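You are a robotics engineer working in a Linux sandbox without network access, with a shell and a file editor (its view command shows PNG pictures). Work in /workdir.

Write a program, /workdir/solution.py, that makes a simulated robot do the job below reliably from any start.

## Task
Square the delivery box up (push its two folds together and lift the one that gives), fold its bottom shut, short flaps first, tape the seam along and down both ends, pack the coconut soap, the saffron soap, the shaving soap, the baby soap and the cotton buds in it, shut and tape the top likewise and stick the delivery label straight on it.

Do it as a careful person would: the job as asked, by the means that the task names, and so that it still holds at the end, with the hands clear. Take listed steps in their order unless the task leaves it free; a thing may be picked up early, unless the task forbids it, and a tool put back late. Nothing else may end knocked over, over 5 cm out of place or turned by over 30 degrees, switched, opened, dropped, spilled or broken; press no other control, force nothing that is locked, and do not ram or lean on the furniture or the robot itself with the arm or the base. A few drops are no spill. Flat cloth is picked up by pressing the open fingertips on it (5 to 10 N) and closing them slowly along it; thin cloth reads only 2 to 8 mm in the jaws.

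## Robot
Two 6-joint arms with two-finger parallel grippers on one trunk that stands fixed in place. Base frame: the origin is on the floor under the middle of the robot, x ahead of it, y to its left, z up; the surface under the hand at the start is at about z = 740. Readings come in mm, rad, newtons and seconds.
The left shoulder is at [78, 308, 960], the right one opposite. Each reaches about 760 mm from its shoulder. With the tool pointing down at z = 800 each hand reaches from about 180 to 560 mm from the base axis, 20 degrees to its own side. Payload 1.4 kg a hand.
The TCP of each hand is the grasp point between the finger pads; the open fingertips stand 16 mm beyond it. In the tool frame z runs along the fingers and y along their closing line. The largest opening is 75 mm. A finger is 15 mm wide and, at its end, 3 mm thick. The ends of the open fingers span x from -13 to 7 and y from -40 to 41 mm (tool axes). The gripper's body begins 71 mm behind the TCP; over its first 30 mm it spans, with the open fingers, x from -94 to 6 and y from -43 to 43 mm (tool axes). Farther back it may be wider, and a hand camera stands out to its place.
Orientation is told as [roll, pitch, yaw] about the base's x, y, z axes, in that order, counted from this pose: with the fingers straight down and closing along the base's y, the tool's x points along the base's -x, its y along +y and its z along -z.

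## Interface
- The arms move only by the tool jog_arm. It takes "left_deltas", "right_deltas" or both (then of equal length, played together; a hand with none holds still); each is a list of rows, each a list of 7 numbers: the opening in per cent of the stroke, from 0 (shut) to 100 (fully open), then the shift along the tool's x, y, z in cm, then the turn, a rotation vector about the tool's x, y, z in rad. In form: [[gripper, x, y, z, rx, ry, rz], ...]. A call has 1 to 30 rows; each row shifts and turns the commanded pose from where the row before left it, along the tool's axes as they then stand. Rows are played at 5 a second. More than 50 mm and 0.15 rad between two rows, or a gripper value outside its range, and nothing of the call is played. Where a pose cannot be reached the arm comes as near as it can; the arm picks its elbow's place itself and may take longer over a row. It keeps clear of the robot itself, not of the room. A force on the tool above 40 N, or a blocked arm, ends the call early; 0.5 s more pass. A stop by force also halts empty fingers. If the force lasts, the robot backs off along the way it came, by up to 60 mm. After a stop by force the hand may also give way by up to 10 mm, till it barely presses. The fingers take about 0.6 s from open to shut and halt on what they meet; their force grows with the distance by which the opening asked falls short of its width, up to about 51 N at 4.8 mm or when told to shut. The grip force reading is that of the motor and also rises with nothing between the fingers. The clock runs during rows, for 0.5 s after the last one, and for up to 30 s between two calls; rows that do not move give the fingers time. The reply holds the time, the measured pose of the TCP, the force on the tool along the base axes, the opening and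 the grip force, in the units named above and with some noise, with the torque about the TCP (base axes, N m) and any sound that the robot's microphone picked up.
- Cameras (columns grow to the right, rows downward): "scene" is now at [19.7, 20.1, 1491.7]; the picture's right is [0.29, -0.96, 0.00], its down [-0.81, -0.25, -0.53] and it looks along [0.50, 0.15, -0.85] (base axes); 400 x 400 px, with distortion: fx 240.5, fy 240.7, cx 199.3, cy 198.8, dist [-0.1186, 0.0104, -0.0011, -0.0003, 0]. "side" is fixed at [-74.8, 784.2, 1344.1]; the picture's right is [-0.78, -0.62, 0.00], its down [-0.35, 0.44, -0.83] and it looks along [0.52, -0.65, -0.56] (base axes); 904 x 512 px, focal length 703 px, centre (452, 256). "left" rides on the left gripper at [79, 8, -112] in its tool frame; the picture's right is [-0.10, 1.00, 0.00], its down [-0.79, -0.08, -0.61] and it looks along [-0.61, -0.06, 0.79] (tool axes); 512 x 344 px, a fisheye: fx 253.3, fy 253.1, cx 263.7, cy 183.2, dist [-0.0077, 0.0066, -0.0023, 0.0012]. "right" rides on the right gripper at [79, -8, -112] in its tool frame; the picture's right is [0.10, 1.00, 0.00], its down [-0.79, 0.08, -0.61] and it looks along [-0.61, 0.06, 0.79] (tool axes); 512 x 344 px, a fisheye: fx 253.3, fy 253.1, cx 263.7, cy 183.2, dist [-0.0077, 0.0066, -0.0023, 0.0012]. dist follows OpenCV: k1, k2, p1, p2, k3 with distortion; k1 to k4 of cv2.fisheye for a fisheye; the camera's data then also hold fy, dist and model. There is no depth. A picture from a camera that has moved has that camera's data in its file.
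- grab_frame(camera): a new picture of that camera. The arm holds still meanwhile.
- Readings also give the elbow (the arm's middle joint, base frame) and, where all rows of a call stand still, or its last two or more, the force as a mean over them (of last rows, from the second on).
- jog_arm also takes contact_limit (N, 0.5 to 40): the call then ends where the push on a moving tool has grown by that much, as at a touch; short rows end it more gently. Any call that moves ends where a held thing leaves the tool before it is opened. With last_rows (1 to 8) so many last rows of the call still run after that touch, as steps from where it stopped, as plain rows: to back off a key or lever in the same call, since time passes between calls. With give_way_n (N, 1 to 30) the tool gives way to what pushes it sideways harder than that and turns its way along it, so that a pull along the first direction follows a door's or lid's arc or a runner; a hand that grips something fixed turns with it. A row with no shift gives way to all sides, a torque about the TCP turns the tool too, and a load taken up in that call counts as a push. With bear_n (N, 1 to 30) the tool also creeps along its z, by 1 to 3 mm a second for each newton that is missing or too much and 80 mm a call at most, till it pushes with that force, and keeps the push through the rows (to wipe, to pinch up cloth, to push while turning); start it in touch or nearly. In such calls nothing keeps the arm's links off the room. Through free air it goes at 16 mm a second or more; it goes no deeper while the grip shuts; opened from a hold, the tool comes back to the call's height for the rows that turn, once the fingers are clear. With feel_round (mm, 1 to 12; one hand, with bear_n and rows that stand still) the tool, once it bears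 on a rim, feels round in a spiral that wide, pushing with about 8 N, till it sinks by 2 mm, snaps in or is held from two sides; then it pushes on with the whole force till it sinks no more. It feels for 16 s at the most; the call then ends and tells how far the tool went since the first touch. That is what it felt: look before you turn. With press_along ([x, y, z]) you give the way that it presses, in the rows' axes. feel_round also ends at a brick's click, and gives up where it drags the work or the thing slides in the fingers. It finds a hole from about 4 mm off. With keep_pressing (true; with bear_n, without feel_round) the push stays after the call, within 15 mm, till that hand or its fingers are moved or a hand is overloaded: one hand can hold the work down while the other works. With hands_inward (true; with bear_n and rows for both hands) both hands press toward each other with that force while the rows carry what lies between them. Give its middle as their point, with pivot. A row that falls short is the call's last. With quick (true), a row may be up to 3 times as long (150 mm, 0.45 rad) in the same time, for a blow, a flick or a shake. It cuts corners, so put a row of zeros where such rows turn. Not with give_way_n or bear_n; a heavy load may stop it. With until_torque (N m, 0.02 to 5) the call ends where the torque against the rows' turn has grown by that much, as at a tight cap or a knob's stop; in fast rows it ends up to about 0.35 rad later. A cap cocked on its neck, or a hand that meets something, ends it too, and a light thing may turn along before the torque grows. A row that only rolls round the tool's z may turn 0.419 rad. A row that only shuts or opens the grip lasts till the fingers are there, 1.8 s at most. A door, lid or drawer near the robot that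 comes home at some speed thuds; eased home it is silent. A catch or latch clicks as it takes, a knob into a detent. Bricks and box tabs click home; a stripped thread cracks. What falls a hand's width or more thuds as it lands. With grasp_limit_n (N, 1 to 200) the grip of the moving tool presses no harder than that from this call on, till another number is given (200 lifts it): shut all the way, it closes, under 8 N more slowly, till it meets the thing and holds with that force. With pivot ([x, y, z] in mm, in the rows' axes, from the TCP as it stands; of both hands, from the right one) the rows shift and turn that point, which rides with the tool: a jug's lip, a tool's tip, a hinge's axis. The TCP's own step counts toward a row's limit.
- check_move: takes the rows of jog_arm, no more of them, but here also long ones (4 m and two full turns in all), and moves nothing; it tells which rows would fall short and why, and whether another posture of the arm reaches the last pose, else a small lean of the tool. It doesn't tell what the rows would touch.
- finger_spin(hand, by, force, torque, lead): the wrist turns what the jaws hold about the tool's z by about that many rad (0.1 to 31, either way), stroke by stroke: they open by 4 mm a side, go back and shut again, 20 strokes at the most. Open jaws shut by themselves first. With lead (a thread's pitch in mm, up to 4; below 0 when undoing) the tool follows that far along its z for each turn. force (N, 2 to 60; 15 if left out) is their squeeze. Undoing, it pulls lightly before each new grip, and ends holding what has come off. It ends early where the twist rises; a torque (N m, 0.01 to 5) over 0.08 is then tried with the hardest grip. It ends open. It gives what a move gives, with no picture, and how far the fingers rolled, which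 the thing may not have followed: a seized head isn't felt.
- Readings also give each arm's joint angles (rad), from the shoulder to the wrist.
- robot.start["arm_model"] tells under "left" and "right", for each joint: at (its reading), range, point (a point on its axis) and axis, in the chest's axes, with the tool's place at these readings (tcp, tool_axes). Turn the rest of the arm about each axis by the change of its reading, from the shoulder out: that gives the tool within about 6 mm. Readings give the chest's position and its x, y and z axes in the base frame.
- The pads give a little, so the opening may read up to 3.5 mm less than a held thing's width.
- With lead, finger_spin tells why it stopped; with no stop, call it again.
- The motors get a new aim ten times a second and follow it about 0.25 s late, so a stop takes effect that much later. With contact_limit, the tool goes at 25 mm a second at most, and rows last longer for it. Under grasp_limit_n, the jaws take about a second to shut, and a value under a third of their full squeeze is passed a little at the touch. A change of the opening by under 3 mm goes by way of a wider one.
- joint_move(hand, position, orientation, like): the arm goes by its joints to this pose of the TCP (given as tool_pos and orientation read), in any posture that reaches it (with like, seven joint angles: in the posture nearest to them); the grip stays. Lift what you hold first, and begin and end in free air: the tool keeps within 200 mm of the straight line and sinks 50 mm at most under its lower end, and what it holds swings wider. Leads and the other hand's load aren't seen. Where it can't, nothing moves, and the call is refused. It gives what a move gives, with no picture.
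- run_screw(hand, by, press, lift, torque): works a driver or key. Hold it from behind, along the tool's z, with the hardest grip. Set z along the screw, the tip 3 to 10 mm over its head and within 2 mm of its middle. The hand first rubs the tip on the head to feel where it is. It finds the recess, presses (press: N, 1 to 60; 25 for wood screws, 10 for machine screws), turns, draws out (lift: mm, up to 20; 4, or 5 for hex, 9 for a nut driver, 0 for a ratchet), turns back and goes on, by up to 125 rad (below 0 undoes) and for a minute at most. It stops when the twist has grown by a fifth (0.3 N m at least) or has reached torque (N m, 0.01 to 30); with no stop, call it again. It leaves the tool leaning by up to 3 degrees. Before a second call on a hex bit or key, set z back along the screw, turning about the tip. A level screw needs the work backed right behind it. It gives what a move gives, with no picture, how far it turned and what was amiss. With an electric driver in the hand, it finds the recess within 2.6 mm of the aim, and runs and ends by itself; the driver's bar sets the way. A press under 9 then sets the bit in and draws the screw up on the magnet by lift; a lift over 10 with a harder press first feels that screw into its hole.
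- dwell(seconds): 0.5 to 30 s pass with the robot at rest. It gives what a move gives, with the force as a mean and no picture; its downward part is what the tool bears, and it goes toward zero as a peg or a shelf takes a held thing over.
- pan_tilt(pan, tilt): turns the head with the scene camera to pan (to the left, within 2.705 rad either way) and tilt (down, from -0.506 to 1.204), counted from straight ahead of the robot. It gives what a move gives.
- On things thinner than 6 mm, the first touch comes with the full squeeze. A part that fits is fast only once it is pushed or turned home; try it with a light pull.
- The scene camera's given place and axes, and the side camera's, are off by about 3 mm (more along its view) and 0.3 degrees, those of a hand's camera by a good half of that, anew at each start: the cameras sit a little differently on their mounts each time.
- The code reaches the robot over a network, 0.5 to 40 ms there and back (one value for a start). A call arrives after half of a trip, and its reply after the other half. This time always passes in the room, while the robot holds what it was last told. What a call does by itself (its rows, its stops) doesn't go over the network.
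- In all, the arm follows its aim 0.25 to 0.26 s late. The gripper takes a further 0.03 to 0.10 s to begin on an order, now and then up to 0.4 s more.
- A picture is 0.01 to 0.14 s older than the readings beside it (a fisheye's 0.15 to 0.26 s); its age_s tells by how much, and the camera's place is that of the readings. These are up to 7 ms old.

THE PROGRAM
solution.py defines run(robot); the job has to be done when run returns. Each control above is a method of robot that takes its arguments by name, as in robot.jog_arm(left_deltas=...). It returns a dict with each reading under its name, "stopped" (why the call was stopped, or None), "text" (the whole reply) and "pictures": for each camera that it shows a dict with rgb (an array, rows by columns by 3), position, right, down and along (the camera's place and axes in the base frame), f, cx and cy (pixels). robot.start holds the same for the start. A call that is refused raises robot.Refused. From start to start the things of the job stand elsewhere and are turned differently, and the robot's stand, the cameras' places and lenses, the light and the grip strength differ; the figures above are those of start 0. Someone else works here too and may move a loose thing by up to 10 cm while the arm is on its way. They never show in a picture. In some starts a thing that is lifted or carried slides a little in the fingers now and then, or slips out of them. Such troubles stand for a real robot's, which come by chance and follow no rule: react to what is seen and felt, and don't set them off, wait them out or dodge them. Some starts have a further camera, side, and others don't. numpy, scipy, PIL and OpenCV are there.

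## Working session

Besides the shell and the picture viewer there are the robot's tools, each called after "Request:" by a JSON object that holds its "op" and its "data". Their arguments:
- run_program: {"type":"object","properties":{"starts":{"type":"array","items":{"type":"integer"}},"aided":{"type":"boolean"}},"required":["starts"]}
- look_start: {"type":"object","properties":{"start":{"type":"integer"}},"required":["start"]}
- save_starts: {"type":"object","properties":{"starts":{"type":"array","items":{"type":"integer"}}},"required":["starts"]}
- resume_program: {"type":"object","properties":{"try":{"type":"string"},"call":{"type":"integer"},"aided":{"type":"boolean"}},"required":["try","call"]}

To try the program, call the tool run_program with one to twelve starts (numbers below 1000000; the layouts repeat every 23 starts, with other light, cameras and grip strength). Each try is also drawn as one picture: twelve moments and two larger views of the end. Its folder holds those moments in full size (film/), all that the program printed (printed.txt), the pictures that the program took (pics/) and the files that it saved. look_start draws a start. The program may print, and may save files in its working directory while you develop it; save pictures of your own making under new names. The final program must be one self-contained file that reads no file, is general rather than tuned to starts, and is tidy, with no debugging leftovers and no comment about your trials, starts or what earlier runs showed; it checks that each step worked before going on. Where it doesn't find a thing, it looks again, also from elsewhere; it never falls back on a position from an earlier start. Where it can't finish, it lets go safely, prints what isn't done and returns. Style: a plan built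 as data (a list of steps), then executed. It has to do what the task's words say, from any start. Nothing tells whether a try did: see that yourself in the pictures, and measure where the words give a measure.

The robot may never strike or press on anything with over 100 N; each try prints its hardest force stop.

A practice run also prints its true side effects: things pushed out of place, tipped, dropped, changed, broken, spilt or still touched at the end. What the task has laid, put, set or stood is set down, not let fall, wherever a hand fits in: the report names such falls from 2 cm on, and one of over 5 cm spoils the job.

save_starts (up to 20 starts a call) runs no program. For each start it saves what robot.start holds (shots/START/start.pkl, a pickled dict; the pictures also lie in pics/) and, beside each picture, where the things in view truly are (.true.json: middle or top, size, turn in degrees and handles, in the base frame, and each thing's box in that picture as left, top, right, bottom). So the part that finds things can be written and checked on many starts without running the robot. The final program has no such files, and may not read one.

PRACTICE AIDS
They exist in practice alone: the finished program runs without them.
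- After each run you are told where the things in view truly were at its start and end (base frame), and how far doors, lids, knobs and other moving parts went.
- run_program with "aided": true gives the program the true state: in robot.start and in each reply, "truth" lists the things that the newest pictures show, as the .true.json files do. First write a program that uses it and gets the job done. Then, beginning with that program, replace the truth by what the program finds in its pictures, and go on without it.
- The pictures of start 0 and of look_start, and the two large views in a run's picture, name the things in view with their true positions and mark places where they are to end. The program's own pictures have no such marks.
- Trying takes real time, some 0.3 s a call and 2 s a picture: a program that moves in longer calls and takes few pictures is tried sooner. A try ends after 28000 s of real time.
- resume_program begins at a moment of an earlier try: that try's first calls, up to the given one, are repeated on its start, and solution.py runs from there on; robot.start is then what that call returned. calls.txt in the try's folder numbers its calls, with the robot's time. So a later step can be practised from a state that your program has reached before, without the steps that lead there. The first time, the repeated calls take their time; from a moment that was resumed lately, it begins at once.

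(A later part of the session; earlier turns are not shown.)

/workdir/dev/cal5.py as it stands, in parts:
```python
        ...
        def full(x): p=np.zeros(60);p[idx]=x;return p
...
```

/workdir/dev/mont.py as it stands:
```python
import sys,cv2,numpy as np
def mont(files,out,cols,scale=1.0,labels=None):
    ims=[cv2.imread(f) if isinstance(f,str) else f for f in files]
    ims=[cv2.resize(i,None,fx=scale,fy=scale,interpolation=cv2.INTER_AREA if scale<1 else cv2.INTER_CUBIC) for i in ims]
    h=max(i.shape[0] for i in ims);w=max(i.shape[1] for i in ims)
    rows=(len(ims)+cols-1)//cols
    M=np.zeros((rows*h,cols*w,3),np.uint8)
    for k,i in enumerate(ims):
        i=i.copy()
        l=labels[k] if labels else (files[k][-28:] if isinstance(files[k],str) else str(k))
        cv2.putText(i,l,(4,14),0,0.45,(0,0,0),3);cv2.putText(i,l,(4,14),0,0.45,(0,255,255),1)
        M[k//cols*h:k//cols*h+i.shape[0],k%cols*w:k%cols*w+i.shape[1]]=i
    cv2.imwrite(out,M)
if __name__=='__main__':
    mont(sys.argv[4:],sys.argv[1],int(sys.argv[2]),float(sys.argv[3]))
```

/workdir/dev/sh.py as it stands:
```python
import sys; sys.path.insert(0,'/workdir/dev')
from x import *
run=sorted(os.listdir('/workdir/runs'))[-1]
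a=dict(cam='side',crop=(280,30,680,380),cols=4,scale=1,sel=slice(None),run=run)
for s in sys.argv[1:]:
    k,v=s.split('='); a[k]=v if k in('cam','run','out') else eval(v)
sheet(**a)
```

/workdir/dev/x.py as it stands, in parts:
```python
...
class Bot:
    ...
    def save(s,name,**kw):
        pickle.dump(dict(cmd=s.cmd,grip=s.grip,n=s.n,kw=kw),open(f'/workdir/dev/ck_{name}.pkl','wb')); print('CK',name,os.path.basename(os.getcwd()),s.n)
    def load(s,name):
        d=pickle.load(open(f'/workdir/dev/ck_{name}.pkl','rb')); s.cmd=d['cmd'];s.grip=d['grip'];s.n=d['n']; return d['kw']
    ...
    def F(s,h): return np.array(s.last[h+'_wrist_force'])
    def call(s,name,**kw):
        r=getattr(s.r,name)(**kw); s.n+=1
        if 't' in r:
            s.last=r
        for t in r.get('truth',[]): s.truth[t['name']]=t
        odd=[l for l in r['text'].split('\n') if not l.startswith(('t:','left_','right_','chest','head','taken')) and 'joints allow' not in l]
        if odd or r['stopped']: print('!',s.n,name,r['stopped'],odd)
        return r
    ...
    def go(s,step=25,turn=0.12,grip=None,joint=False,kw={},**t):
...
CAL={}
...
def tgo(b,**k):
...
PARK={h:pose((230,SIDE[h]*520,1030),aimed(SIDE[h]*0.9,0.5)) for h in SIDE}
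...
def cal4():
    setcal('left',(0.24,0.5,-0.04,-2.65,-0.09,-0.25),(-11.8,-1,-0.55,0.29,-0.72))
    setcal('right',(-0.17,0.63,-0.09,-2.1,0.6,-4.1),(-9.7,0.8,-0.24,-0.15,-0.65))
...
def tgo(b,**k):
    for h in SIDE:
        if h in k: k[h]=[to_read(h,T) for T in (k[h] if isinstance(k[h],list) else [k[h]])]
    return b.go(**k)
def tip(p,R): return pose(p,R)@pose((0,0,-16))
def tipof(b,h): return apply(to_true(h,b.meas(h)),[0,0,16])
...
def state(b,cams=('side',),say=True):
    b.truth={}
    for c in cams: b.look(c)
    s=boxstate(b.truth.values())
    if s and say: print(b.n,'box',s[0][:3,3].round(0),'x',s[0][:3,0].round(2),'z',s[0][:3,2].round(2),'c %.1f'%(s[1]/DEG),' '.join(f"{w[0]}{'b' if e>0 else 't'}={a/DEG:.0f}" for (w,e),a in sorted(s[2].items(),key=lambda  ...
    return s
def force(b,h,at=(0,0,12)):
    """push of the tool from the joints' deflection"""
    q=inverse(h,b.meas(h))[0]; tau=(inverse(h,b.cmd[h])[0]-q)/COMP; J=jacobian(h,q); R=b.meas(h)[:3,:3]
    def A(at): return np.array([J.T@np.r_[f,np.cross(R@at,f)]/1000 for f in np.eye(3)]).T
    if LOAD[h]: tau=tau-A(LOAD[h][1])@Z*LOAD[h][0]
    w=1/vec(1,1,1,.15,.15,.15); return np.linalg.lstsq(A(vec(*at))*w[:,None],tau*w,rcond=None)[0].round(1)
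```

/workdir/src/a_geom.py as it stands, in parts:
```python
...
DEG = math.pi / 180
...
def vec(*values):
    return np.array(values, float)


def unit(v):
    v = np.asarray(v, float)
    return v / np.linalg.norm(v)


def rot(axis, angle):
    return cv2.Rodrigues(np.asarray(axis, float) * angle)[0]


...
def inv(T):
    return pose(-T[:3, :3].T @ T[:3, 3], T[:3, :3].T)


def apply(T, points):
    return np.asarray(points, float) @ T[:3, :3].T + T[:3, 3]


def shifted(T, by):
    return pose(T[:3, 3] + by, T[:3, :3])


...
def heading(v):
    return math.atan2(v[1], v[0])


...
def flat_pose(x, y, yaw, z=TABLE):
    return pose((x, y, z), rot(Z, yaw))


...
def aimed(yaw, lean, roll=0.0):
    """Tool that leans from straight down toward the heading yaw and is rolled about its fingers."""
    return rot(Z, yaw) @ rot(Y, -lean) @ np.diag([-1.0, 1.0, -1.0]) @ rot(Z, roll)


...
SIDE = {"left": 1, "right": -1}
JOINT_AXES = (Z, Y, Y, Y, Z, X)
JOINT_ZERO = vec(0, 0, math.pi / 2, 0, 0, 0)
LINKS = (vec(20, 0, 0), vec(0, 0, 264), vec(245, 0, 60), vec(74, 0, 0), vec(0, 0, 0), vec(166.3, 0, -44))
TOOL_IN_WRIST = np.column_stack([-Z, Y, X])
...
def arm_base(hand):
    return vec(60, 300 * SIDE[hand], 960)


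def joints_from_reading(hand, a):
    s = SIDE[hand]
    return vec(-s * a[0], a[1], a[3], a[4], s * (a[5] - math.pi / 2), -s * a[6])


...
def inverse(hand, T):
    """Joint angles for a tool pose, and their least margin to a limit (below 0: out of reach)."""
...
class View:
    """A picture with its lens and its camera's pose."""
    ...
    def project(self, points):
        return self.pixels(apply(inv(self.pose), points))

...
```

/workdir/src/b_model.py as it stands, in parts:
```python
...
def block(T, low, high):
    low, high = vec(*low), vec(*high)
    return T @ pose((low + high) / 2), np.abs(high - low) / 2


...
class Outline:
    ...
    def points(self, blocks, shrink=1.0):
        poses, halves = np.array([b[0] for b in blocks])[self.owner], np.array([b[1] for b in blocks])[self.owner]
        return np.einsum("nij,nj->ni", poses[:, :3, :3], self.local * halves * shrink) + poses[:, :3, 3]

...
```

View /workdir/view/a.jpg

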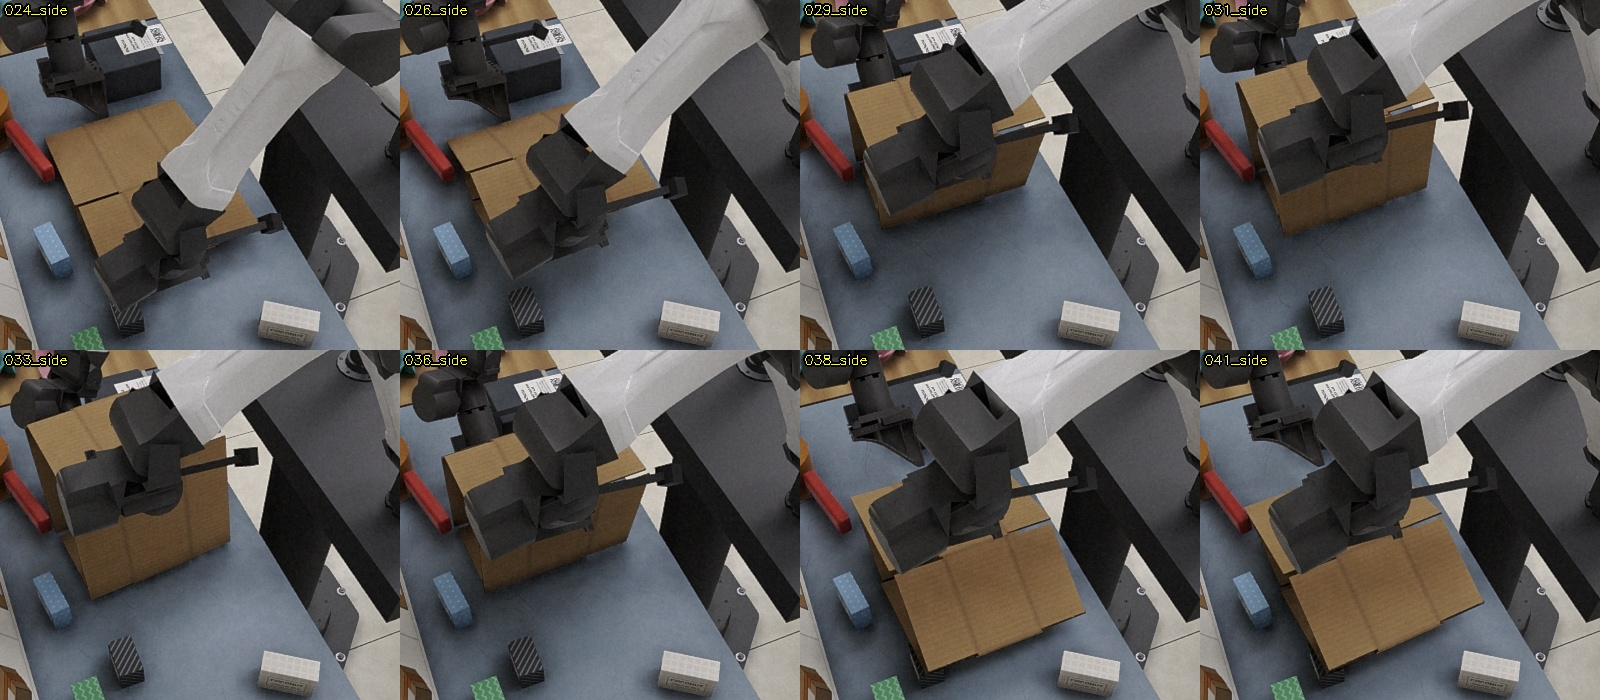

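```bash
cd /workdir && sed -i "s/'chest','head','taken'/'chest','head','taken','stops so far'/; s/if odd or r\['stopped'\]: print('!',s.n,name,r\['stopped'\],odd)/if odd or r['stopped']: print('!',s.n,name,r['stopped'] or odd)/" dev/x.py && cat > solution.py <<'E'
import sys; sys.path.insert(0,'/workdir/dev')
from x import *
def run(robot):
    b=Bot(robot); cal4(); b.load('sq90')
    T,c,_=state(b); y0=tipof(b,'right')[1]+140*np.cos(c)
    def at(a,fy=0,fz=0,up=0): return (tip(vec(420,y0-140*np.cos(a*DEG),743+up+140*np.sin(a*DEG)),rot(X,np.interp(a,[90,150],[39,20])*DEG)@aimed(0,0)),vec(0,fy,-fz))
    def arc(L):
        tgo(b,step=6,turn=0.04,right=[at(*w) for w in L]); F=force(b,'right'); s=state(b,('side','scene'),False); a=s[1]
        print(L[-1],tipof(b,'right').round(1),F,'c %.1f tau %.2f'%(a/DEG,0.14*(F[1]*np.sin(a)+F[2]*np.cos(a))))
    arc([(95,4,12)])
    b.go(left=shifted(b.cmd['left'],[0,50,30]),step=8); b.go(left=PARK['left'],joint=True)
    arc([(95,4,12)])
    for a in (110,120,135,150): arc([(a,3,8)])
    b.save('sq150',y0=y0)
    for a in (150,140,130,120,110,100,90,80): arc([(a,0,1)])
    arc([(70,0,0,20)])
E
```

```text
(no output)
```

Request:
{"op": "resume_program", "data": {"try": "010_start4", "call": 25, "aided": true}}

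```text
start 4: the program ran to its end; ended at 71 s after 48 calls; force stops 0; side effects: none; picture: runs/014_start4/film.png
truly, at the start (base frame, mm): delivery box middle [410.0, 200.0, 742.0], turned -90.0 degrees; coconut soap middle [316.0, 441.0, 766.0], turned 145.0 degrees; delivery box inside top [365.0, 200.0, 813.0], turned -90.0 degrees; saffron soap middle [543.0, 493.0, 766.0], turned 148.0 degrees; shaving soap middle [514.0, 339.0, 760.0], turned 90.0 degrees; baby soap middle [582.0, 207.0, 764.0], turned 98.0 degrees; cotton buds middle [578.0, 395.0, 762.0], turned -89.0 degrees; delivery label middle [313.0, -135.0, 815.0], turned -90.0 degrees; delivery box back bottom flap middle [324.0, 60.0, 751.0], turned to 0.0 degrees (shut 90.0, open 0.0); label feeder middle [351.0, -135.0, 777.0], turned -90.0 degrees; delivery box back wall middle [410.0, 60.0, 751.0], turned to 178.0 degrees (shut 90.0, open 0.0); delivery box front bottom flap middle [324.0, 200.0, 742.0], turned to 0.0 degrees (shut 90.0, open 0.0); delivery box left bottom flap middle [328.0, 230.0, 748.0], turned to 0.0 degrees (shut 90.0, open 0.0); delivery box back top flap middle [496.0, 60.0, 751.0], turned to 0.0 degrees (shut 90.0, open 0.0); delivery box left wall middle [410.0, 230.0, 748.0], turned to 2.0 degrees (shut 90.0, open 0.0); display hook middle [352.0, 542.0, 751.0], turned -87.0 degrees
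truly, at the end (base frame, mm): delivery box middle [415.0, 161.0, 742.0], turned -90.0 degrees; coconut soap middle [316.0, 441.0, 766.0], turned 145.0 degrees; delivery box inside top [371.0, 161.0, 813.0], turned -90.0 degrees; saffron soap middle [543.0, 493.0, 766.0], turned 148.0 degrees; shaving soap middle [521.0, 312.0, 760.0], turned 92.0 degrees; baby soap middle [582.0, 207.0, 764.0], turned 98.0 degrees; cotton buds middle [578.0, 395.0, 762.0], turned -89.0 degrees; delivery label middle [313.0, -135.0, 815.0], turned -90.0 degrees; delivery box right wall middle [416.0, 59.0, 814.0], turned to 90.1 degrees (shut 90.0, open 0.0); delivery box right top flap middle [498.0, 60.0, 814.0], turned to -0.0 degrees (shut 90.0, open 0.0); delivery box right bottom flap middle [333.0, 59.0, 813.0], turned to -0.0 degrees (shut 90.0, open 0.0); label feeder middle [351.0, -135.0, 777.0], turned -90.0 degrees; delivery box back wall middle [415.0, 162.0, 885.0], turned to 89.9 degrees (shut 90.0, open 0.0); delivery box back top flap middle [501.0, 162.0, 885.0], turned to 0.0 degrees (shut 90.0, open 0.0); delivery box back bottom flap middle [329.0, 161.0, 885.0], turned to 0.0 degrees (shut 90.0, open 0.0); red tape gun middle [606.0, -75.0, 769.0], turned -75.0 degrees
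truly, parts that move: delivery box back bottom flap turns from 90 (shut) to 0 (open) degrees: 0 at the start, 0 to 0 on the way, 0 at the end; delivery box back wall turns from 90 (shut) to 0 (open) degrees: 178 at the start, 45 to 178 on the way, 89.9 at the end; delivery box front bottom flap turns from 90 (shut) to 0 (open) degrees: 0 at the start, 0 to 0.6 on the way, 0.6 at the end; delivery box left bottom flap turns from 90 (shut) to 0 (open) degrees: 0 at the start, 0 to 0 on the way, 0 at the end; delivery box back top flap turns from 90 (shut) to 0 (open) degrees: 0 at the start, 0 to 0 on the way, 0 at the end; delivery box left wall turns from 90 (shut) to 0 (open) degrees: 2 at the start, 2 to 135 on the way, 126.5 at the end; delivery box right wall turns from 90 (shut) to 0 (open) degrees: 2 at the start, 2 to 135 on the way, 90.1 at the end; delivery box left top flap turns from 90 (shut) to 0 (open) degrees: 0 at the start, 0 to 0 on the way, 0 at the end
26 box [416. 134. 819.] x [-0.03 -1.   -0.04] z [-1.    0.03 -0.02] c 96.1 lb=0 rb=-0 bt=0 lt=0 rt=-0
(95, 4, 12) [420.7  40.4 880.5] [ -0.7   1.8 -10.4] c 98.1 tau 0.45
(95, 4, 12) [420.3  41.  880.6] [ -0.8   1.5 -10.3] c 96.0 tau 0.36
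(110, 3, 8) [418.9  80.2 872.8] [-0.4 -0.2 -6.1] c 112.5 tau 0.30
(120, 3, 8) [420.1 101.6 860.9] [-0.8 -0.7 -5.7] c 123.3 tau 0.36
(135, 3, 8) [416.7 124.5 843.8] [-0.1  1.9 -8.2] c 135.0 tau 1.00
UNREACH true right [0.74 1.4  0.24 1.27 0.26 0.78] -0.20621704366412133
UNREACHABLE right [0.76 1.43 0.26 1.28 0.23 0.85] -0.02970214033117486
(150, 3, 8) [412.8 139.8 837.6] [ -1.1   3.5 -13.9] c 135.0 tau 1.72
CK sq150 014_start4 46
UNREACH true right [0.74 1.4  0.24 1.27 0.26 0.78] -0.20621704366412133
UNREACHABLE right [0.75 1.39 0.24 1.31 0.25 0.85] -0.02998628468970878
(150, 0, 1) [415.4 141.3 843.8] [-1.2  0.9 -8.5] c 135.0 tau 0.93
UNREACH true right [0.71 1.36 0.24 1.27 0.31 0.76] -0.06264966869923
UNREACHABLE right [0.72 1.36 0.24 1.31 0.29 0.83] -0.029986012088185136
(140, 0, 1) [412.7 128.3 832.2] [ 0.7  0.1 -1.2] c 135.0 tau 0.13
(130, 0, 1) [415.  107.2 836.9] [ 0.1 -0.9  2. ] c 126.5 tau -0.27
(120, 0, 1) [418.5  89.5 854.2] [0.4 0.3 1. ] c 107.0 tau -0.00
(110, 0, 1) [418.1  68.6 866.9] [0.3 0.3 0.7] c 96.1 tau 0.03
(100, 0, 1) [416.5  44.1 872.2] [ 0.2 -0.1  1. ] c 90.1 tau -0.01
(90, 0, 1) [417.6  21.9 875.9] [ 0.3 -0.2  0.8] c 90.1 tau -0.03
(80, 0, 1) [419.5  -1.3 873.3] [ 0.2 -0.5  1.2] c 90.1 tau -0.07
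(70, 0, 0, 20) [419.7 -23.7 890.6] [ 0.3 -0.5  1.3] c 90.1 tau -0.07
```

```bash
cd /workdir
cat > solution.py <<'E'
import sys; sys.path.insert(0,'/workdir/dev')
from x import *
def run(robot):
    b=Bot(robot); cal4(); b.load('sq')
    c=vec(412,130,740)
    def P(h,y,z,tilt): return tip(c+[0,y,z],rot(X,-SIDE[h]*tilt*DEG)@aimed(0,np.interp(z,[100,200],[0,0.2])))
    tgo(b,step=6,left=P('left',178,3,15),right=P('right',-176,7,15))
    def at(a,rho,f,dy=0):
        R=140*vec(-np.cos(rho*DEG),np.sin(rho*DEG)); L=200*vec(np.cos((a-rho)*DEG),np.sin((a-rho)*DEG)); u=unit(L-R); o=vec(dy-(L+R)[0]/2,2.5); L=L+o;R=R+o
        t=np.interp(a,[10,90],[15,45]); F=vec(0,*u)*f
        return dict(right=(P('right',*R,t),F),left=(P('left',*L,t),-F))
    def arc(L,step=8):
        W=[at(*w) for w in L]; tgo(b,step=step,turn=0.04,**{h:[w[h] for w in W] for h in SIDE})
        l,r=tipof(b,'left'),tipof(b,'right'); print(L[-1],l.round(1),r.round(1),force(b,'left'),force(b,'right'),end=' '); s=state(b,say=False); print(s[0][:3,2],round(s[1]/DEG,1)); return s[1]/DEG
    arc([(2.2,2.2,0),(2.2,2.2,3),(2.2,2.2,9)])
    for f in (9,12,15,18,21):
        if arc([(10,10,f)])>9: break
    arc([(20,20,10),(30,28,8),(45,38,7)])
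    arc([(60,45,6),(75,50,5),(90,55,4),(105,60,4),(120,64,4)])
    arc([(135,68,4),(138,69,6)])
    b.save('dia')
    arc([(130,60,2),(122,45,1.5),(115,30,1.5)]);arc([(108,16,1),(100,5,1)]);arc([(95,0,0.5),(90,0,0)])
    tgo(b,left=shifted(at(90,0,0)['left'][0],[0,30,30]),right=shifted(at(90,0,0)['right'][0],[0,-30,30]),step=8); state(b)
    b.save('tube')
E
cat > dev/pr.sh <<'E'
cat /workdir/runs/$(ls /workdir/runs | tail -1)/printed.txt
E
```

```text
(no output)
```

Request:
{"op": "resume_program", "data": {"try": "006_start4", "call": 13, "aided": true}}

```text
start 4: the program ran to its end; ended at 51 s after 27 calls; force stops 0; side effects: none; picture: runs/015_start4/film.png
truly, at the start (base frame, mm): delivery box middle [410.0, 200.0, 742.0], turned -90.0 degrees; coconut soap middle [316.0, 441.0, 766.0], turned 145.0 degrees; delivery box inside top [365.0, 200.0, 813.0], turned -90.0 degrees; saffron soap middle [543.0, 493.0, 766.0], turned 148.0 degrees; shaving soap middle [514.0, 339.0, 760.0], turned 90.0 degrees; baby soap middle [582.0, 207.0, 764.0], turned 98.0 degrees; cotton buds middle [578.0, 395.0, 762.0], turned -89.0 degrees; delivery label middle [313.0, -135.0, 815.0], turned -90.0 degrees; delivery box back bottom flap middle [324.0, 60.0, 751.0], turned to 0.0 degrees (shut 90.0, open 0.0); label feeder middle [351.0, -135.0, 777.0], turned -90.0 degrees; delivery box back wall middle [410.0, 60.0, 751.0], turned to 178.0 degrees (shut 90.0, open 0.0); delivery box front bottom flap middle [324.0, 200.0, 742.0], turned to 0.0 degrees (shut 90.0, open 0.0); delivery box left bottom flap middle [328.0, 230.0, 748.0], turned to 0.0 degrees (shut 90.0, open 0.0); delivery box back top flap middle [496.0, 60.0, 751.0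], turned to 0.0 degrees (shut 90.0, open 0.0); delivery box left wall middle [410.0, 230.0, 748.0], turned to 2.0 degrees (shut 90.0, open 0.0); display hook middle [352.0, 542.0, 751.0], turned -87.0 degrees
truly, at the end (base frame, mm): delivery box middle [409.0, 228.0, 842.0], turned -92.0 degrees; coconut soap middle [316.0, 441.0, 766.0], turned 145.0 degrees; delivery box inside top [362.0, 159.0, 854.0], turned -92.0 degrees; saffron soap middle [543.0, 493.0, 766.0], turned 148.0 degrees; shaving soap middle [514.0, 339.0, 760.0], turned 90.0 degrees; baby soap middle [582.0, 207.0, 764.0], turned 98.0 degrees; cotton buds middle [578.0, 395.0, 762.0], turned -89.0 degrees; delivery label middle [313.0, -135.0, 815.0], turned -90.0 degrees; delivery box left wall middle [407.0, 173.0, 943.0], turned to 80.4 degrees (shut 90.0, open 0.0); delivery box back wall middle [404.0, 85.0, 843.0], turned to 99.6 degrees (shut 90.0, open 0.0); delivery box left bottom flap middle [325.0, 176.0, 943.0], turned to 0.0 degrees (shut 90.0, open 0.0); delivery box left top flap middle [490.0, 170.0, 943.0], turned to 0.0 degrees (shut 90.0, open 0.0); delivery box back top flap middle [491.0, 82.0, 843.0], turned to 0.0 degrees (shut 90.0, open 0.0); delivery box right wall middle [406.0, 140.0, 742.0], turned to 80.4 degrees (shut 90.0, open 0.0); delivery box back bottom flap middle [318.0, 88.0, 843.0], turned to 0.0 degrees (shut 90.0, open 0.0); delivery box right top flap middle [489.0, 137.0, 742.0], turned to -0.0 degrees (shut 90.0, open 0.0)
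truly, parts that move: delivery box back bottom flap turns from 90 (shut) to 0 (open) degrees: 0 at the start, 0 to 0 on the way, 0 at the end; delivery box back wall turns from 90 (shut) to 0 (open) degrees: 178 at the start, 45 to 178 on the way, 99.6 at the end; delivery box front bottom flap turns from 90 (shut) to 0 (open) degrees: 0 at the start, 0 to 0 on the way, 0 at the end; delivery box left bottom flap turns from 90 (shut) to 0 (open) degrees: 0 at the start, 0 to 0 on the way, 0 at the end; delivery box back top flap turns from 90 (shut) to 0 (open) degrees: 0 at the start, 0 to 0 on the way, 0 at the end; delivery box left wall turns from 90 (shut) to 0 (open) degrees: 2 at the start, 2 to 135 on the way, 80.4 at the end; delivery box right wall turns from 90 (shut) to 0 (open) degrees: 2 at the start, 2 to 135 on the way, 80.4 at the end; delivery box left top flap turns from 90 (shut) to 0 (open) degrees: 0 at the start, 0 to 0 on the way, 0 at the end
(2.2, 2.2, 9) [412.5 298.9 744.5] [416.  -37.  748.9] [-0.  -8.9 -1. ] [-0.7  8.2  0.2] [-1.  0. -0.] 2.0
(10, 10, 9) [412.7 298.5 744.8] [416.1 -37.5 762.8] [-0.  -8.9 -0.7] [-1.   7.4  1.8] [-1.  0. -0.] 2.0
(10, 10, 12) [412.  296.8 744.6] [414.8 -36.8 764.4] [ -0.  -11.5  -0.3] [-0.6 10.6  0.8] [-1.  0. -0.] 2.0
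(10, 10, 15) [411.9 295.7 744.8] [413.9 -36.1 765.3] [ -0.1 -14.3  -0. ] [-0.4 13.7  0.2] [-1.    0.01  0.  ] 2.0
(10, 10, 18) [411.5 295.  745. ] [413.7 -35.1 767.2] [ -0.1 -17.2   0.2] [-0.3 16.7 -0.8] [-1.    0.01 -0.  ] 2.2
(10, 10, 21) [411.6 293.5 745. ] [414.  -34.  768.4] [ -0.2 -19.9   0.6] [-0.3 19.8 -1.3] [-1.  0. -0.] 9.5
(45, 38, 7) [412.7 293.8 762.9] [411.  -35.9 820.2] [ 0.3 -8.9  1.8] [-0.1  8.7 -0.1] [-1.    0.02 -0.02] 11.6
(120, 64, 4) [409.8 214.9 905.2] [410.1  48.8 875.7] [ 0.6 -2.7  0.2] [ 0.2  3.1 -0.1] [-1.    0.02 -0.04] 124.6
(138, 69, 6) [413.9 197.5 924.9] [409.5  63.7 875.9] [-0.4 -6.9 -2.3] [0.5 7.4 0.2] [-1.    0.06 -0.01] 135.0
CK dia 015_start4 32
(115, 30, 1.5) [410.9 198.4 938.9] [420.1  61.9 837.6] [ 0.2 -0.2  0.1] [-0.2  6.2 -5.1] [-1.   -0.05 -0.  ] 125.4
(100, 5, 1) [411.9 190.9 943.1] [410.4  68.6 757. ] [ 0.3 -0.8 -1.6] [0.1 0.9 0. ] [-1.    0.03 -0.  ] 103.4
(90, 0, 0) [410.1 197.8 944.1] [410.7  61.1 741. ] [ 0.3  0.3 -0.1] [-0.  -1.   0.9] [-1.    0.03  0.  ] 94.7
40 box [407. 156. 843.] x [-0.01 -0.17 -0.99] z [-1.    0.03  0.  ] c 80.4 bb=0 lb=0 bt=0 lt=0 rt=-0
CK tube 015_start4 40
```

```bash
cd /workdir && python3 dev/sh.py cols=5 scale=0.8
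```

```text
(no output)
```

View /workdir/view/a.jpg

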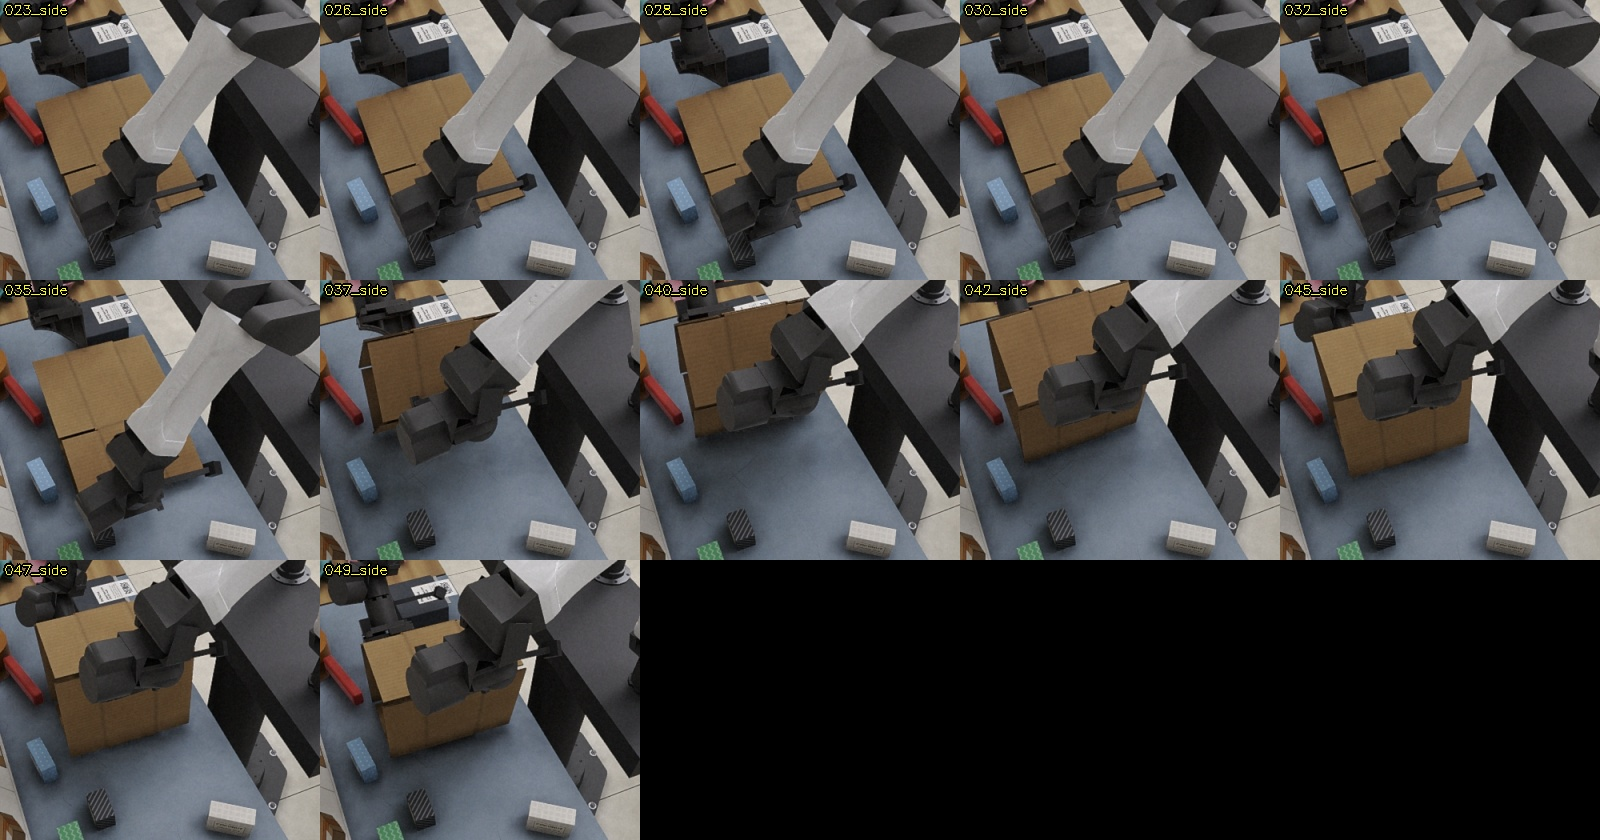

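```bash
cd /workdir && cat > /tmp/t.py <<'E'
import sys; sys.path.insert(0,'/workdir/dev')
from x import *
for xc,yc in ((410,130),(340,110),(490,0),(400,-70)):
  for h in SIDE:
    s=SIDE[h];res=[]
    for roll in (-90,90):
      best=(-9,)
      for be in (15,25,35,45):
        for p0 in range(-30,150,10):
            m=min(inverse(h,tip(vec(xc,yc+s*74,z),rot(Y,-(p0-d)*DEG)@rot(X,-s*(90-be)*DEG)@aimed(0,0,s*roll*DEG)))[1] for d,z in ((0,844),(30,895),(60,905),(90,862)))
            best=max(best,(round(m,2),be,p0))
      res.append((roll,*map(float,best)))
    print(xc,yc,h,res)
E
python3 /tmp/t.py
```

```text
410 130 left [(-90, 0.24, 45.0, 70.0), (90, 0.07, 25.0, 70.0)]
410 130 right [(-90, -0.19, 45.0, 60.0), (90, 0.37, 35.0, 50.0)]
340 110 left [(-90, 0.29, 35.0, 60.0), (90, 0.1, 25.0, 60.0)]
340 110 right [(-90, -0.24, 45.0, 60.0), (90, 0.47, 45.0, 50.0)]
490 0 left [(-90, 0.29, 35.0, 70.0), (90, 0.19, 15.0, 60.0)]
490 0 right [(-90, 0.29, 35.0, 70.0), (90, 0.19, 15.0, 60.0)]
400 -70 left [(-90, -0.02, 45.0, 70.0), (90, 0.42, 35.0, 50.0)]
400 -70 right [(-90, 0.32, 25.0, 60.0), (90, 0.2, 25.0, 60.0)]
```

```bash
cd /workdir && cat >> dev/x.py <<'E'
def quarter(b,T,xy,hx,hz,f=4,p0={'left':70,'right':50},be=35,cams=('side',),shear=0):
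    """T: frame at the box's middle with y across the long walls"""
    c=T[:3,3].copy(); yaw=heading(T[:3,1])-np.pi/2
    def W(h,d,out,f,lift=0):
        s=SIDE[h]; u=d/90; z=740+hx*np.sin(d*DEG)+hz*np.cos(d*DEG)+lift
        B=flat_pose(*(c[:2]*(1-u)+vec(*xy)*u),yaw*(1-u),z)
        return (B@tip(vec(0,s*(73.6+out+4),0),rot(Y,-(p0[h]-d)*DEG)@rot(X,-s*(90-be)*DEG)@aimed(0,0,-90*DEG)),-s*B[:3,1]*f)
    tgo(b,joint=True,grip=100,**{h:W(h,0,40,0) for h in SIDE})
    tgo(b,step=6,**{h:[W(h,0,0,0),W(h,0,0,f)] for h in SIDE}); state(b,cams); print([(tipof(b,h),force(b,h)) for h in SIDE])
    tgo(b,step=10,**{h:[W(h,d,0,f,10) for d in range(0,46,5)] for h in SIDE}); state(b,cams)
    tgo(b,step=10,**{h:[W(h,d,0,f,10) for d in range(50,91,5)]+[W(h,90,0,f,0)] for h in SIDE}); state(b,cams)
    tgo(b,step=6,**{h:[W(h,90,0,0),W(h,90,40,0)] for h in SIDE}); return state(b,cams)
E
cat > solution.py <<'E'
import sys; sys.path.insert(0,'/workdir/dev')
from x import *
def run(robot):
    b=Bot(robot); cal4(); b.load('dia')
    c=vec(412,130,740)
    def P(h,y,z,tilt): return tip(c+[0,y,z],rot(X,-SIDE[h]*tilt*DEG)@aimed(0,np.interp(z,[100,200],[0,0.2])))
    def at(a,rho,f,lift=0,dy=0):
        R=140*vec(-np.cos(rho*DEG),np.sin(rho*DEG)); L=200*vec(np.cos((a-rho)*DEG),np.sin((a-rho)*DEG)); u=unit(L-R); o=vec(dy-(L+R)[0]/2,3.5+lift); L=L+o;R=R+o
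        t=np.interp(a,[10,90],[15,45]); F=vec(0,*u)*f
        return dict(right=(P('right',*R,t),F),left=(P('left',*L,t),-F))
    def arc(L,step=8):
        W=[at(*w) for w in L]; tgo(b,step=step,turn=0.04,**{h:[w[h] for w in W] for h in SIDE})
        l,r=tipof(b,'left'),tipof(b,'right'); print(L[-1],l.round(1),r.round(1),force(b,'left'),force(b,'right'),end=' '); s=state(b,say=False); print(s[0][:3,2],round(s[1]/DEG,1)); return s[1]/DEG
    b.call('dwell',seconds=20)
    arc([(130,60,3,10),(122,45,2,10),(115,30,1.5,8)]);arc([(108,16,1,4),(100,5,1)]);arc([(95,0,0.5),(90,0,0)])
    tgo(b,left=shifted(at(90,0,0)['left'][0],[0,40,30]),right=shifted(at(90,0,0)['right'][0],[0,-40,60]),step=8); s=state(b)
    b.save('tube')
    T=flat_pose(*s[0][:2,3],heading(-s[0][:3,2]),843.6)
    quarter(b,T,(400,120),122,103.6); b.save('up')
E
```

```text
(no output)
```

Request:
{"op": "resume_program", "data": {"try": "015_start4", "call": 32, "aided": true}}

```text
start 4: the program ran to its end; ended at 88 s after 18 calls; force stops 1, the hardest at 48 N; side effects: none; picture: runs/016_start4/film.png
truly, at the start (base frame, mm): delivery box middle [410.0, 200.0, 742.0], turned -90.0 degrees; coconut soap middle [316.0, 441.0, 766.0], turned 145.0 degrees; delivery box inside top [365.0, 200.0, 813.0], turned -90.0 degrees; saffron soap middle [543.0, 493.0, 766.0], turned 148.0 degrees; shaving soap middle [514.0, 339.0, 760.0], turned 90.0 degrees; baby soap middle [582.0, 207.0, 764.0], turned 98.0 degrees; cotton buds middle [578.0, 395.0, 762.0], turned -89.0 degrees; delivery label middle [313.0, -135.0, 815.0], turned -90.0 degrees; delivery box back bottom flap middle [324.0, 60.0, 751.0], turned to 0.0 degrees (shut 90.0, open 0.0); label feeder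 middle [351.0, -135.0, 777.0], turned -90.0 degrees; delivery box back wall middle [410.0, 60.0, 751.0], turned to 178.0 degrees (shut 90.0, open 0.0); delivery box front bottom flap middle [324.0, 200.0, 742.0], turned to 0.0 degrees (shut 90.0, open 0.0); delivery box left bottom flap middle [328.0, 230.0, 748.0], turned to 0.0 degrees (shut 90.0, open 0.0); delivery box back top flap middle [496.0, 60.0, 751.0], turned to 0.0 degrees (shut 90.0, open 0.0); delivery box left wall middle [410.0, 230.0, 748.0], turned to 2.0 degrees (shut 90.0, open 0.0); display hook middle [352.0, 542.0, 751.0], turned -87.0 degrees
truly, at the end (base frame, mm): delivery box middle [400.0, 184.0, 836.0], turned -82.0 degrees; coconut soap middle [316.0, 441.0, 766.0], turned 145.0 degrees; saffron soap middle [543.0, 493.0, 766.0], turned 148.0 degrees; shaving soap middle [514.0, 339.0, 760.0], turned 90.0 degrees; baby soap middle [582.0, 207.0, 764.0], turned 98.0 degrees; cotton buds middle [578.0, 395.0, 762.0], turned -89.0 degrees; delivery label middle [313.0, -135.0, 815.0], turned -90.0 degrees; delivery box back wall middle [420.0, 42.0, 838.0], turned to 110.6 degrees (shut 90.0, open 0.0); delivery box back bottom flap middle [334.0, 30.0, 838.0], turned to 0.0 degrees (shut 90.0, open 0.0); delivery box front top flap middle [485.0, 196.0, 836.0], turned to -0.2 degrees (shut 90.0, open 0.0); delivery box back top flap middle [505.0, 54.0, 838.0], turned to -0.3 degrees (shut 90.0, open 0.0); delivery box left wall middle [405.0, 148.0, 933.0], turned to 69.4 degrees (shut 90.0, open 0.0); delivery box front bottom flap middle [314.0, 172.0, 837.0], turned to 0.1 degrees (shut 90.0, open 0.0); delivery box left top flap middle [487.0, 159.0, 933.0], turned to 0.0 degrees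 (shut 90.0, open 0.0); delivery box left bottom flap middle [323.0, 136.0, 933.0], turned to 0.0 degrees (shut 90.0, open 0.0); delivery box right wall middle [415.0, 78.0, 742.0], turned to 69.4 degrees (shut 90.0, open 0.0)
truly, parts that move: delivery box back bottom flap turns from 90 (shut) to 0 (open) degrees: 0 at the start, 0 to 0 on the way, 0 at the end; delivery box back wall turns from 90 (shut) to 0 (open) degrees: 178 at the start, 45 to 178 on the way, 110.6 at the end; delivery box front bottom flap turns from 90 (shut) to 0 (open) degrees: 0 at the start, 0 to 0.1 on the way, 0.1 at the end; delivery box left bottom flap turns from 90 (shut) to 0 (open) degrees: 0 at the start, 0 to 0 on the way, 0 at the end; delivery box back top flap turns from 90 (shut) to 0 (open) degrees: 0 at the start, -0.3 to 0 on the way, -0.3 at the end; delivery box left wall turns from 90 (shut) to 0 (open) degrees: 2 at the start, 2 to 135 on the way, 69.4 at the end; delivery box right wall turns from 90 (shut) to 0 (open) degrees: 2 at the start, 2 to 135 on the way, 69.4 at the end; delivery box left top flap turns from 90 (shut) to 0 (open) degrees: 0 at the start, 0 to 0 on the way, 0 at the end
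(115, 30, 1.5, 8) [410.3 200.4 944.5] [410.5  62.4 824.1] [-0.  -0.1  0.9] [-0.2  0.6  0.9] [-1.    0.01  0.01] 120.7
(100, 5, 1) [413.2 192.6 943.8] [410.2  69.1 758.7] [ 0.6 -1.7 -1.8] [-0.1  0.6  0.1] [-1.  0. -0.] 103.0
(90, 0, 0) [411.  199.3 944.6] [411.6  61.6 744.4] [-0.   0.1 -0.3] [ 0.1 -0.2  0.2] [-1. -0.  0.] 94.4
41 box [404. 138. 843.] x [-0.    0.05 -1.  ] z [-1. -0.  0.] c 92.8 bb=0 lb=0 bt=0 lt=0
CK tube 016_start4 41
! 42 jog_arm stopped in row 17 (right hand): the force on the tool passed its limit at 48 N (the readings are from after the stop); the commanded pose is now the measured one
44 box [404. 139. 843.] x [ 0.   -0.01 -1.  ] z [-1.   -0.02 -0.  ] c 89.7 bb=0 fb=0 lb=0 bt=0 ft=0
[(array([405.48, 215.55, 846.38]), array([-0.6, -3.8, -1. ])), (array([407.18,  64.28, 850.05]), array([-2.3,  0.1, -0.1]))]
46 box [410. 129. 892.] x [-0.26 -0.03 -0.97] z [-0.97  0.01  0.26] c 85.1 bb=0 fb=0 lb=0 bt=0 ft=0 lt=0
48 box [412. 116. 840.] x [ 0.04 -0.32 -0.95] z [-0.99 -0.13 -0.  ] c 69.7 bb=0 fb=0 lb=0 bt=-0 ft=-0 lt=0
50 box [410. 113. 837.] x [ 0.05 -0.35 -0.94] z [-0.99 -0.14  0.  ] c 69.4 bb=0 fb=0 lb=0 bt=-0 ft=-0 lt=0
CK up 016_start4 50
```

```bash
cd /workdir && python3 dev/sh.py cols=5 scale=0.8 'sel=slice(3,None)'
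```

```text
(no output)
```

View /workdir/view/a.jpg

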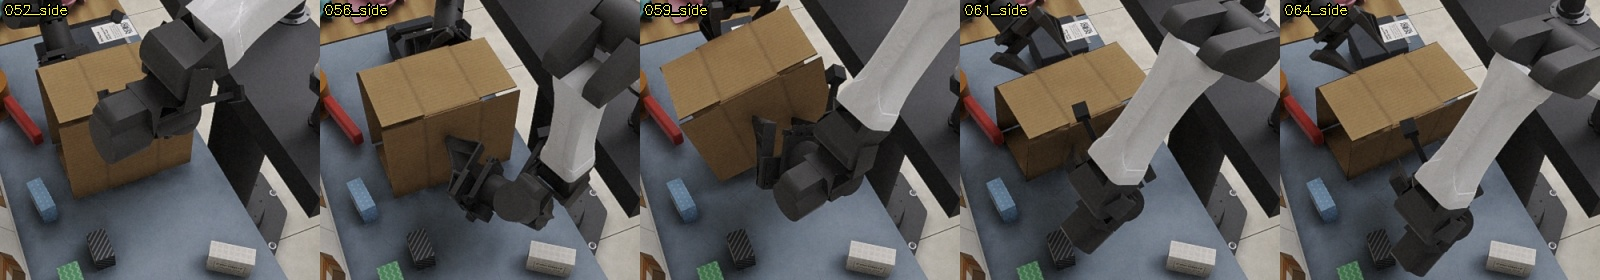

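```bash
cd /workdir
cat > src/c_body.py <<'E'
from b_model import *

# ----------------------------------------------------------------------------------------------
# The arm as a set of balls, for keeping clear of things
# ----------------------------------------------------------------------------------------------


def beads(start, end, count):
    return np.linspace(start, end, count)


ARM_BALLS = {
    1: beads((0, 0, 60, 42), (0, 0, 264, 46), 5),
    2: beads((30, 0, 55, 42), (215, 0, 60, 34), 6),
    3: np.array([(0, 14, 0, 36), (0, -14, 0, 36), (35, 0, 55, 32), (74, 0, 48, 36), (74, 0, 70, 36)]),
}
HAND_BALLS = np.vstack([
    beads((-44, 0, -118, 35), (-44, 0, -175, 36), 3),
    *[beads((x, -36, -86, 16), (x, 36, -86, 16), 4) for x in (-82, -57, -31, -6)],
    beads((0, 0, -130, 10), (60, 0, -124, 10), 4), (83, 0, -121, 25),
])
FINGER_BALLS = np.vstack([
    (-4, 0, 13, 3), (4, 0, 13, 3), (3, 1, 5, 4), (-7, 1, 5, 4), beads((2, 2, -4, 5), (-12, 2, -4, 5), 2),
    beads((1, 3, -15, 6), (-18, 3, -15, 6), 3), beads((0, 5, -28, 7), (-28, 5, -28, 7), 3),
    beads((-2, 8, -42, 9), (-41, 8, -42, 9), 3), beads((-5, 14, -59, 13), (-78, 14, -64, 13), 4),
])


def turns(axis, angles):
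    K = np.cross(np.eye(3), axis)
    return np.eye(3) + np.sin(angles)[:, None, None] * K + (1 - np.cos(angles))[:, None, None] * (K @ K)


def hand_balls(gap, carried=None):
    """Balls of the gripper in the tool frame, the fingers first."""
    finger = FINGER_BALLS + (0, gap / 2, 0, 0)
    return np.vstack([finger, finger * (1, -1, 1, 1), HAND_BALLS] + ([] if carried is None else [carried]))


def arm_balls(hand, postures, tool_balls):
    """Centres (posture, ball, 3) and radii of the tool's and the links' balls."""
    angles = np.atleast_2d(postures) - JOINT_ZERO
    p, R = np.tile(arm_base(hand), (len(angles), 1)), np.eye(3)
    centres = []
    for joint, (axis, link) in enumerate(zip(JOINT_AXES, LINKS)):
        R = R @ turns(axis, angles[:, joint])
        if joint in ARM_BALLS:
            centres.append(p[:, None] + ARM_BALLS[joint][:, :3] @ R.transpose(0, 2, 1))
        p = p + R @ link
    centres.insert(0, p[:, None] + tool_balls[:, :3] @ (R @ TOOL_IN_WRIST).transpose(0, 2, 1))
    return np.concatenate(centres, 1), np.concatenate([tool_balls[:, 3]] + [b[:, 3] for b in ARM_BALLS.values()])


def block_distance(blocks, points):
    """Signed distance from each point to the nearest block."""
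    nearest = np.full(points.shape[:-1], np.inf)
    for T, half in blocks:
        out = np.abs((points - T[:3, 3]) @ T[:3, :3]) - half
        beyond = np.maximum(out, 0)
        distance = np.sqrt(np.einsum("...i,...i", beyond, beyond))
        inside = np.maximum(np.maximum(out[..., 0], out[..., 1]), out[..., 2])
        nearest = np.minimum(nearest, distance + np.minimum(inside, 0))
    return nearest
E
cat > /tmp/o.py <<'E'
import sys; sys.path.insert(0,'/workdir/dev')
from x import *
from c_body import *
cal4(); ims=[]
for run,ks in (('016_start4',(4,6)),('015_start4',(0,)),('004_start4',(0,))):
  L=[e for e in pickle.load(open(f'runs/{run}/log.pkl','rb')) if e.get('cam')=='side']
  for k in ks[:len(L)]:
    e=L[k]; v=View(e['pic']); im=cv2.resize(v.rgb[:,:,::-1],None,fx=2,fy=2); im=(255*(im/255)**0.6).astype(np.uint8)
    for h in SIDE:
        q=joints_from_reading(h,e['last'][h+'_joint angles'])+CAL[h][0]
        C,r=arm_balls(h,q,hand_balls(e['last'][h+'_finger_gap'])); C=apply(CAL[h][1],C[0])
        for c,rr in zip(C,r):
            p=v.project(c)*2; cv2.circle(im,(int(p[0]),int(p[1])),int(rr*2*v.focal[0]/apply(inv(v.pose),c)[2]),(0,255,0),1)
    for z in (900,920):
        P=np.int32(v.project(np.array([(165,400,z),(165,-400,z),(-70,-400,z),(-70,400,z)]))*2); cv2.polylines(im,[P],True,(0,0,255))
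    ims.append(im[0:900,650:1500])
mont(ims[:2],'view/a.jpg',2)
E
python3 /tmp/o.py
```

```text
(no output)
```

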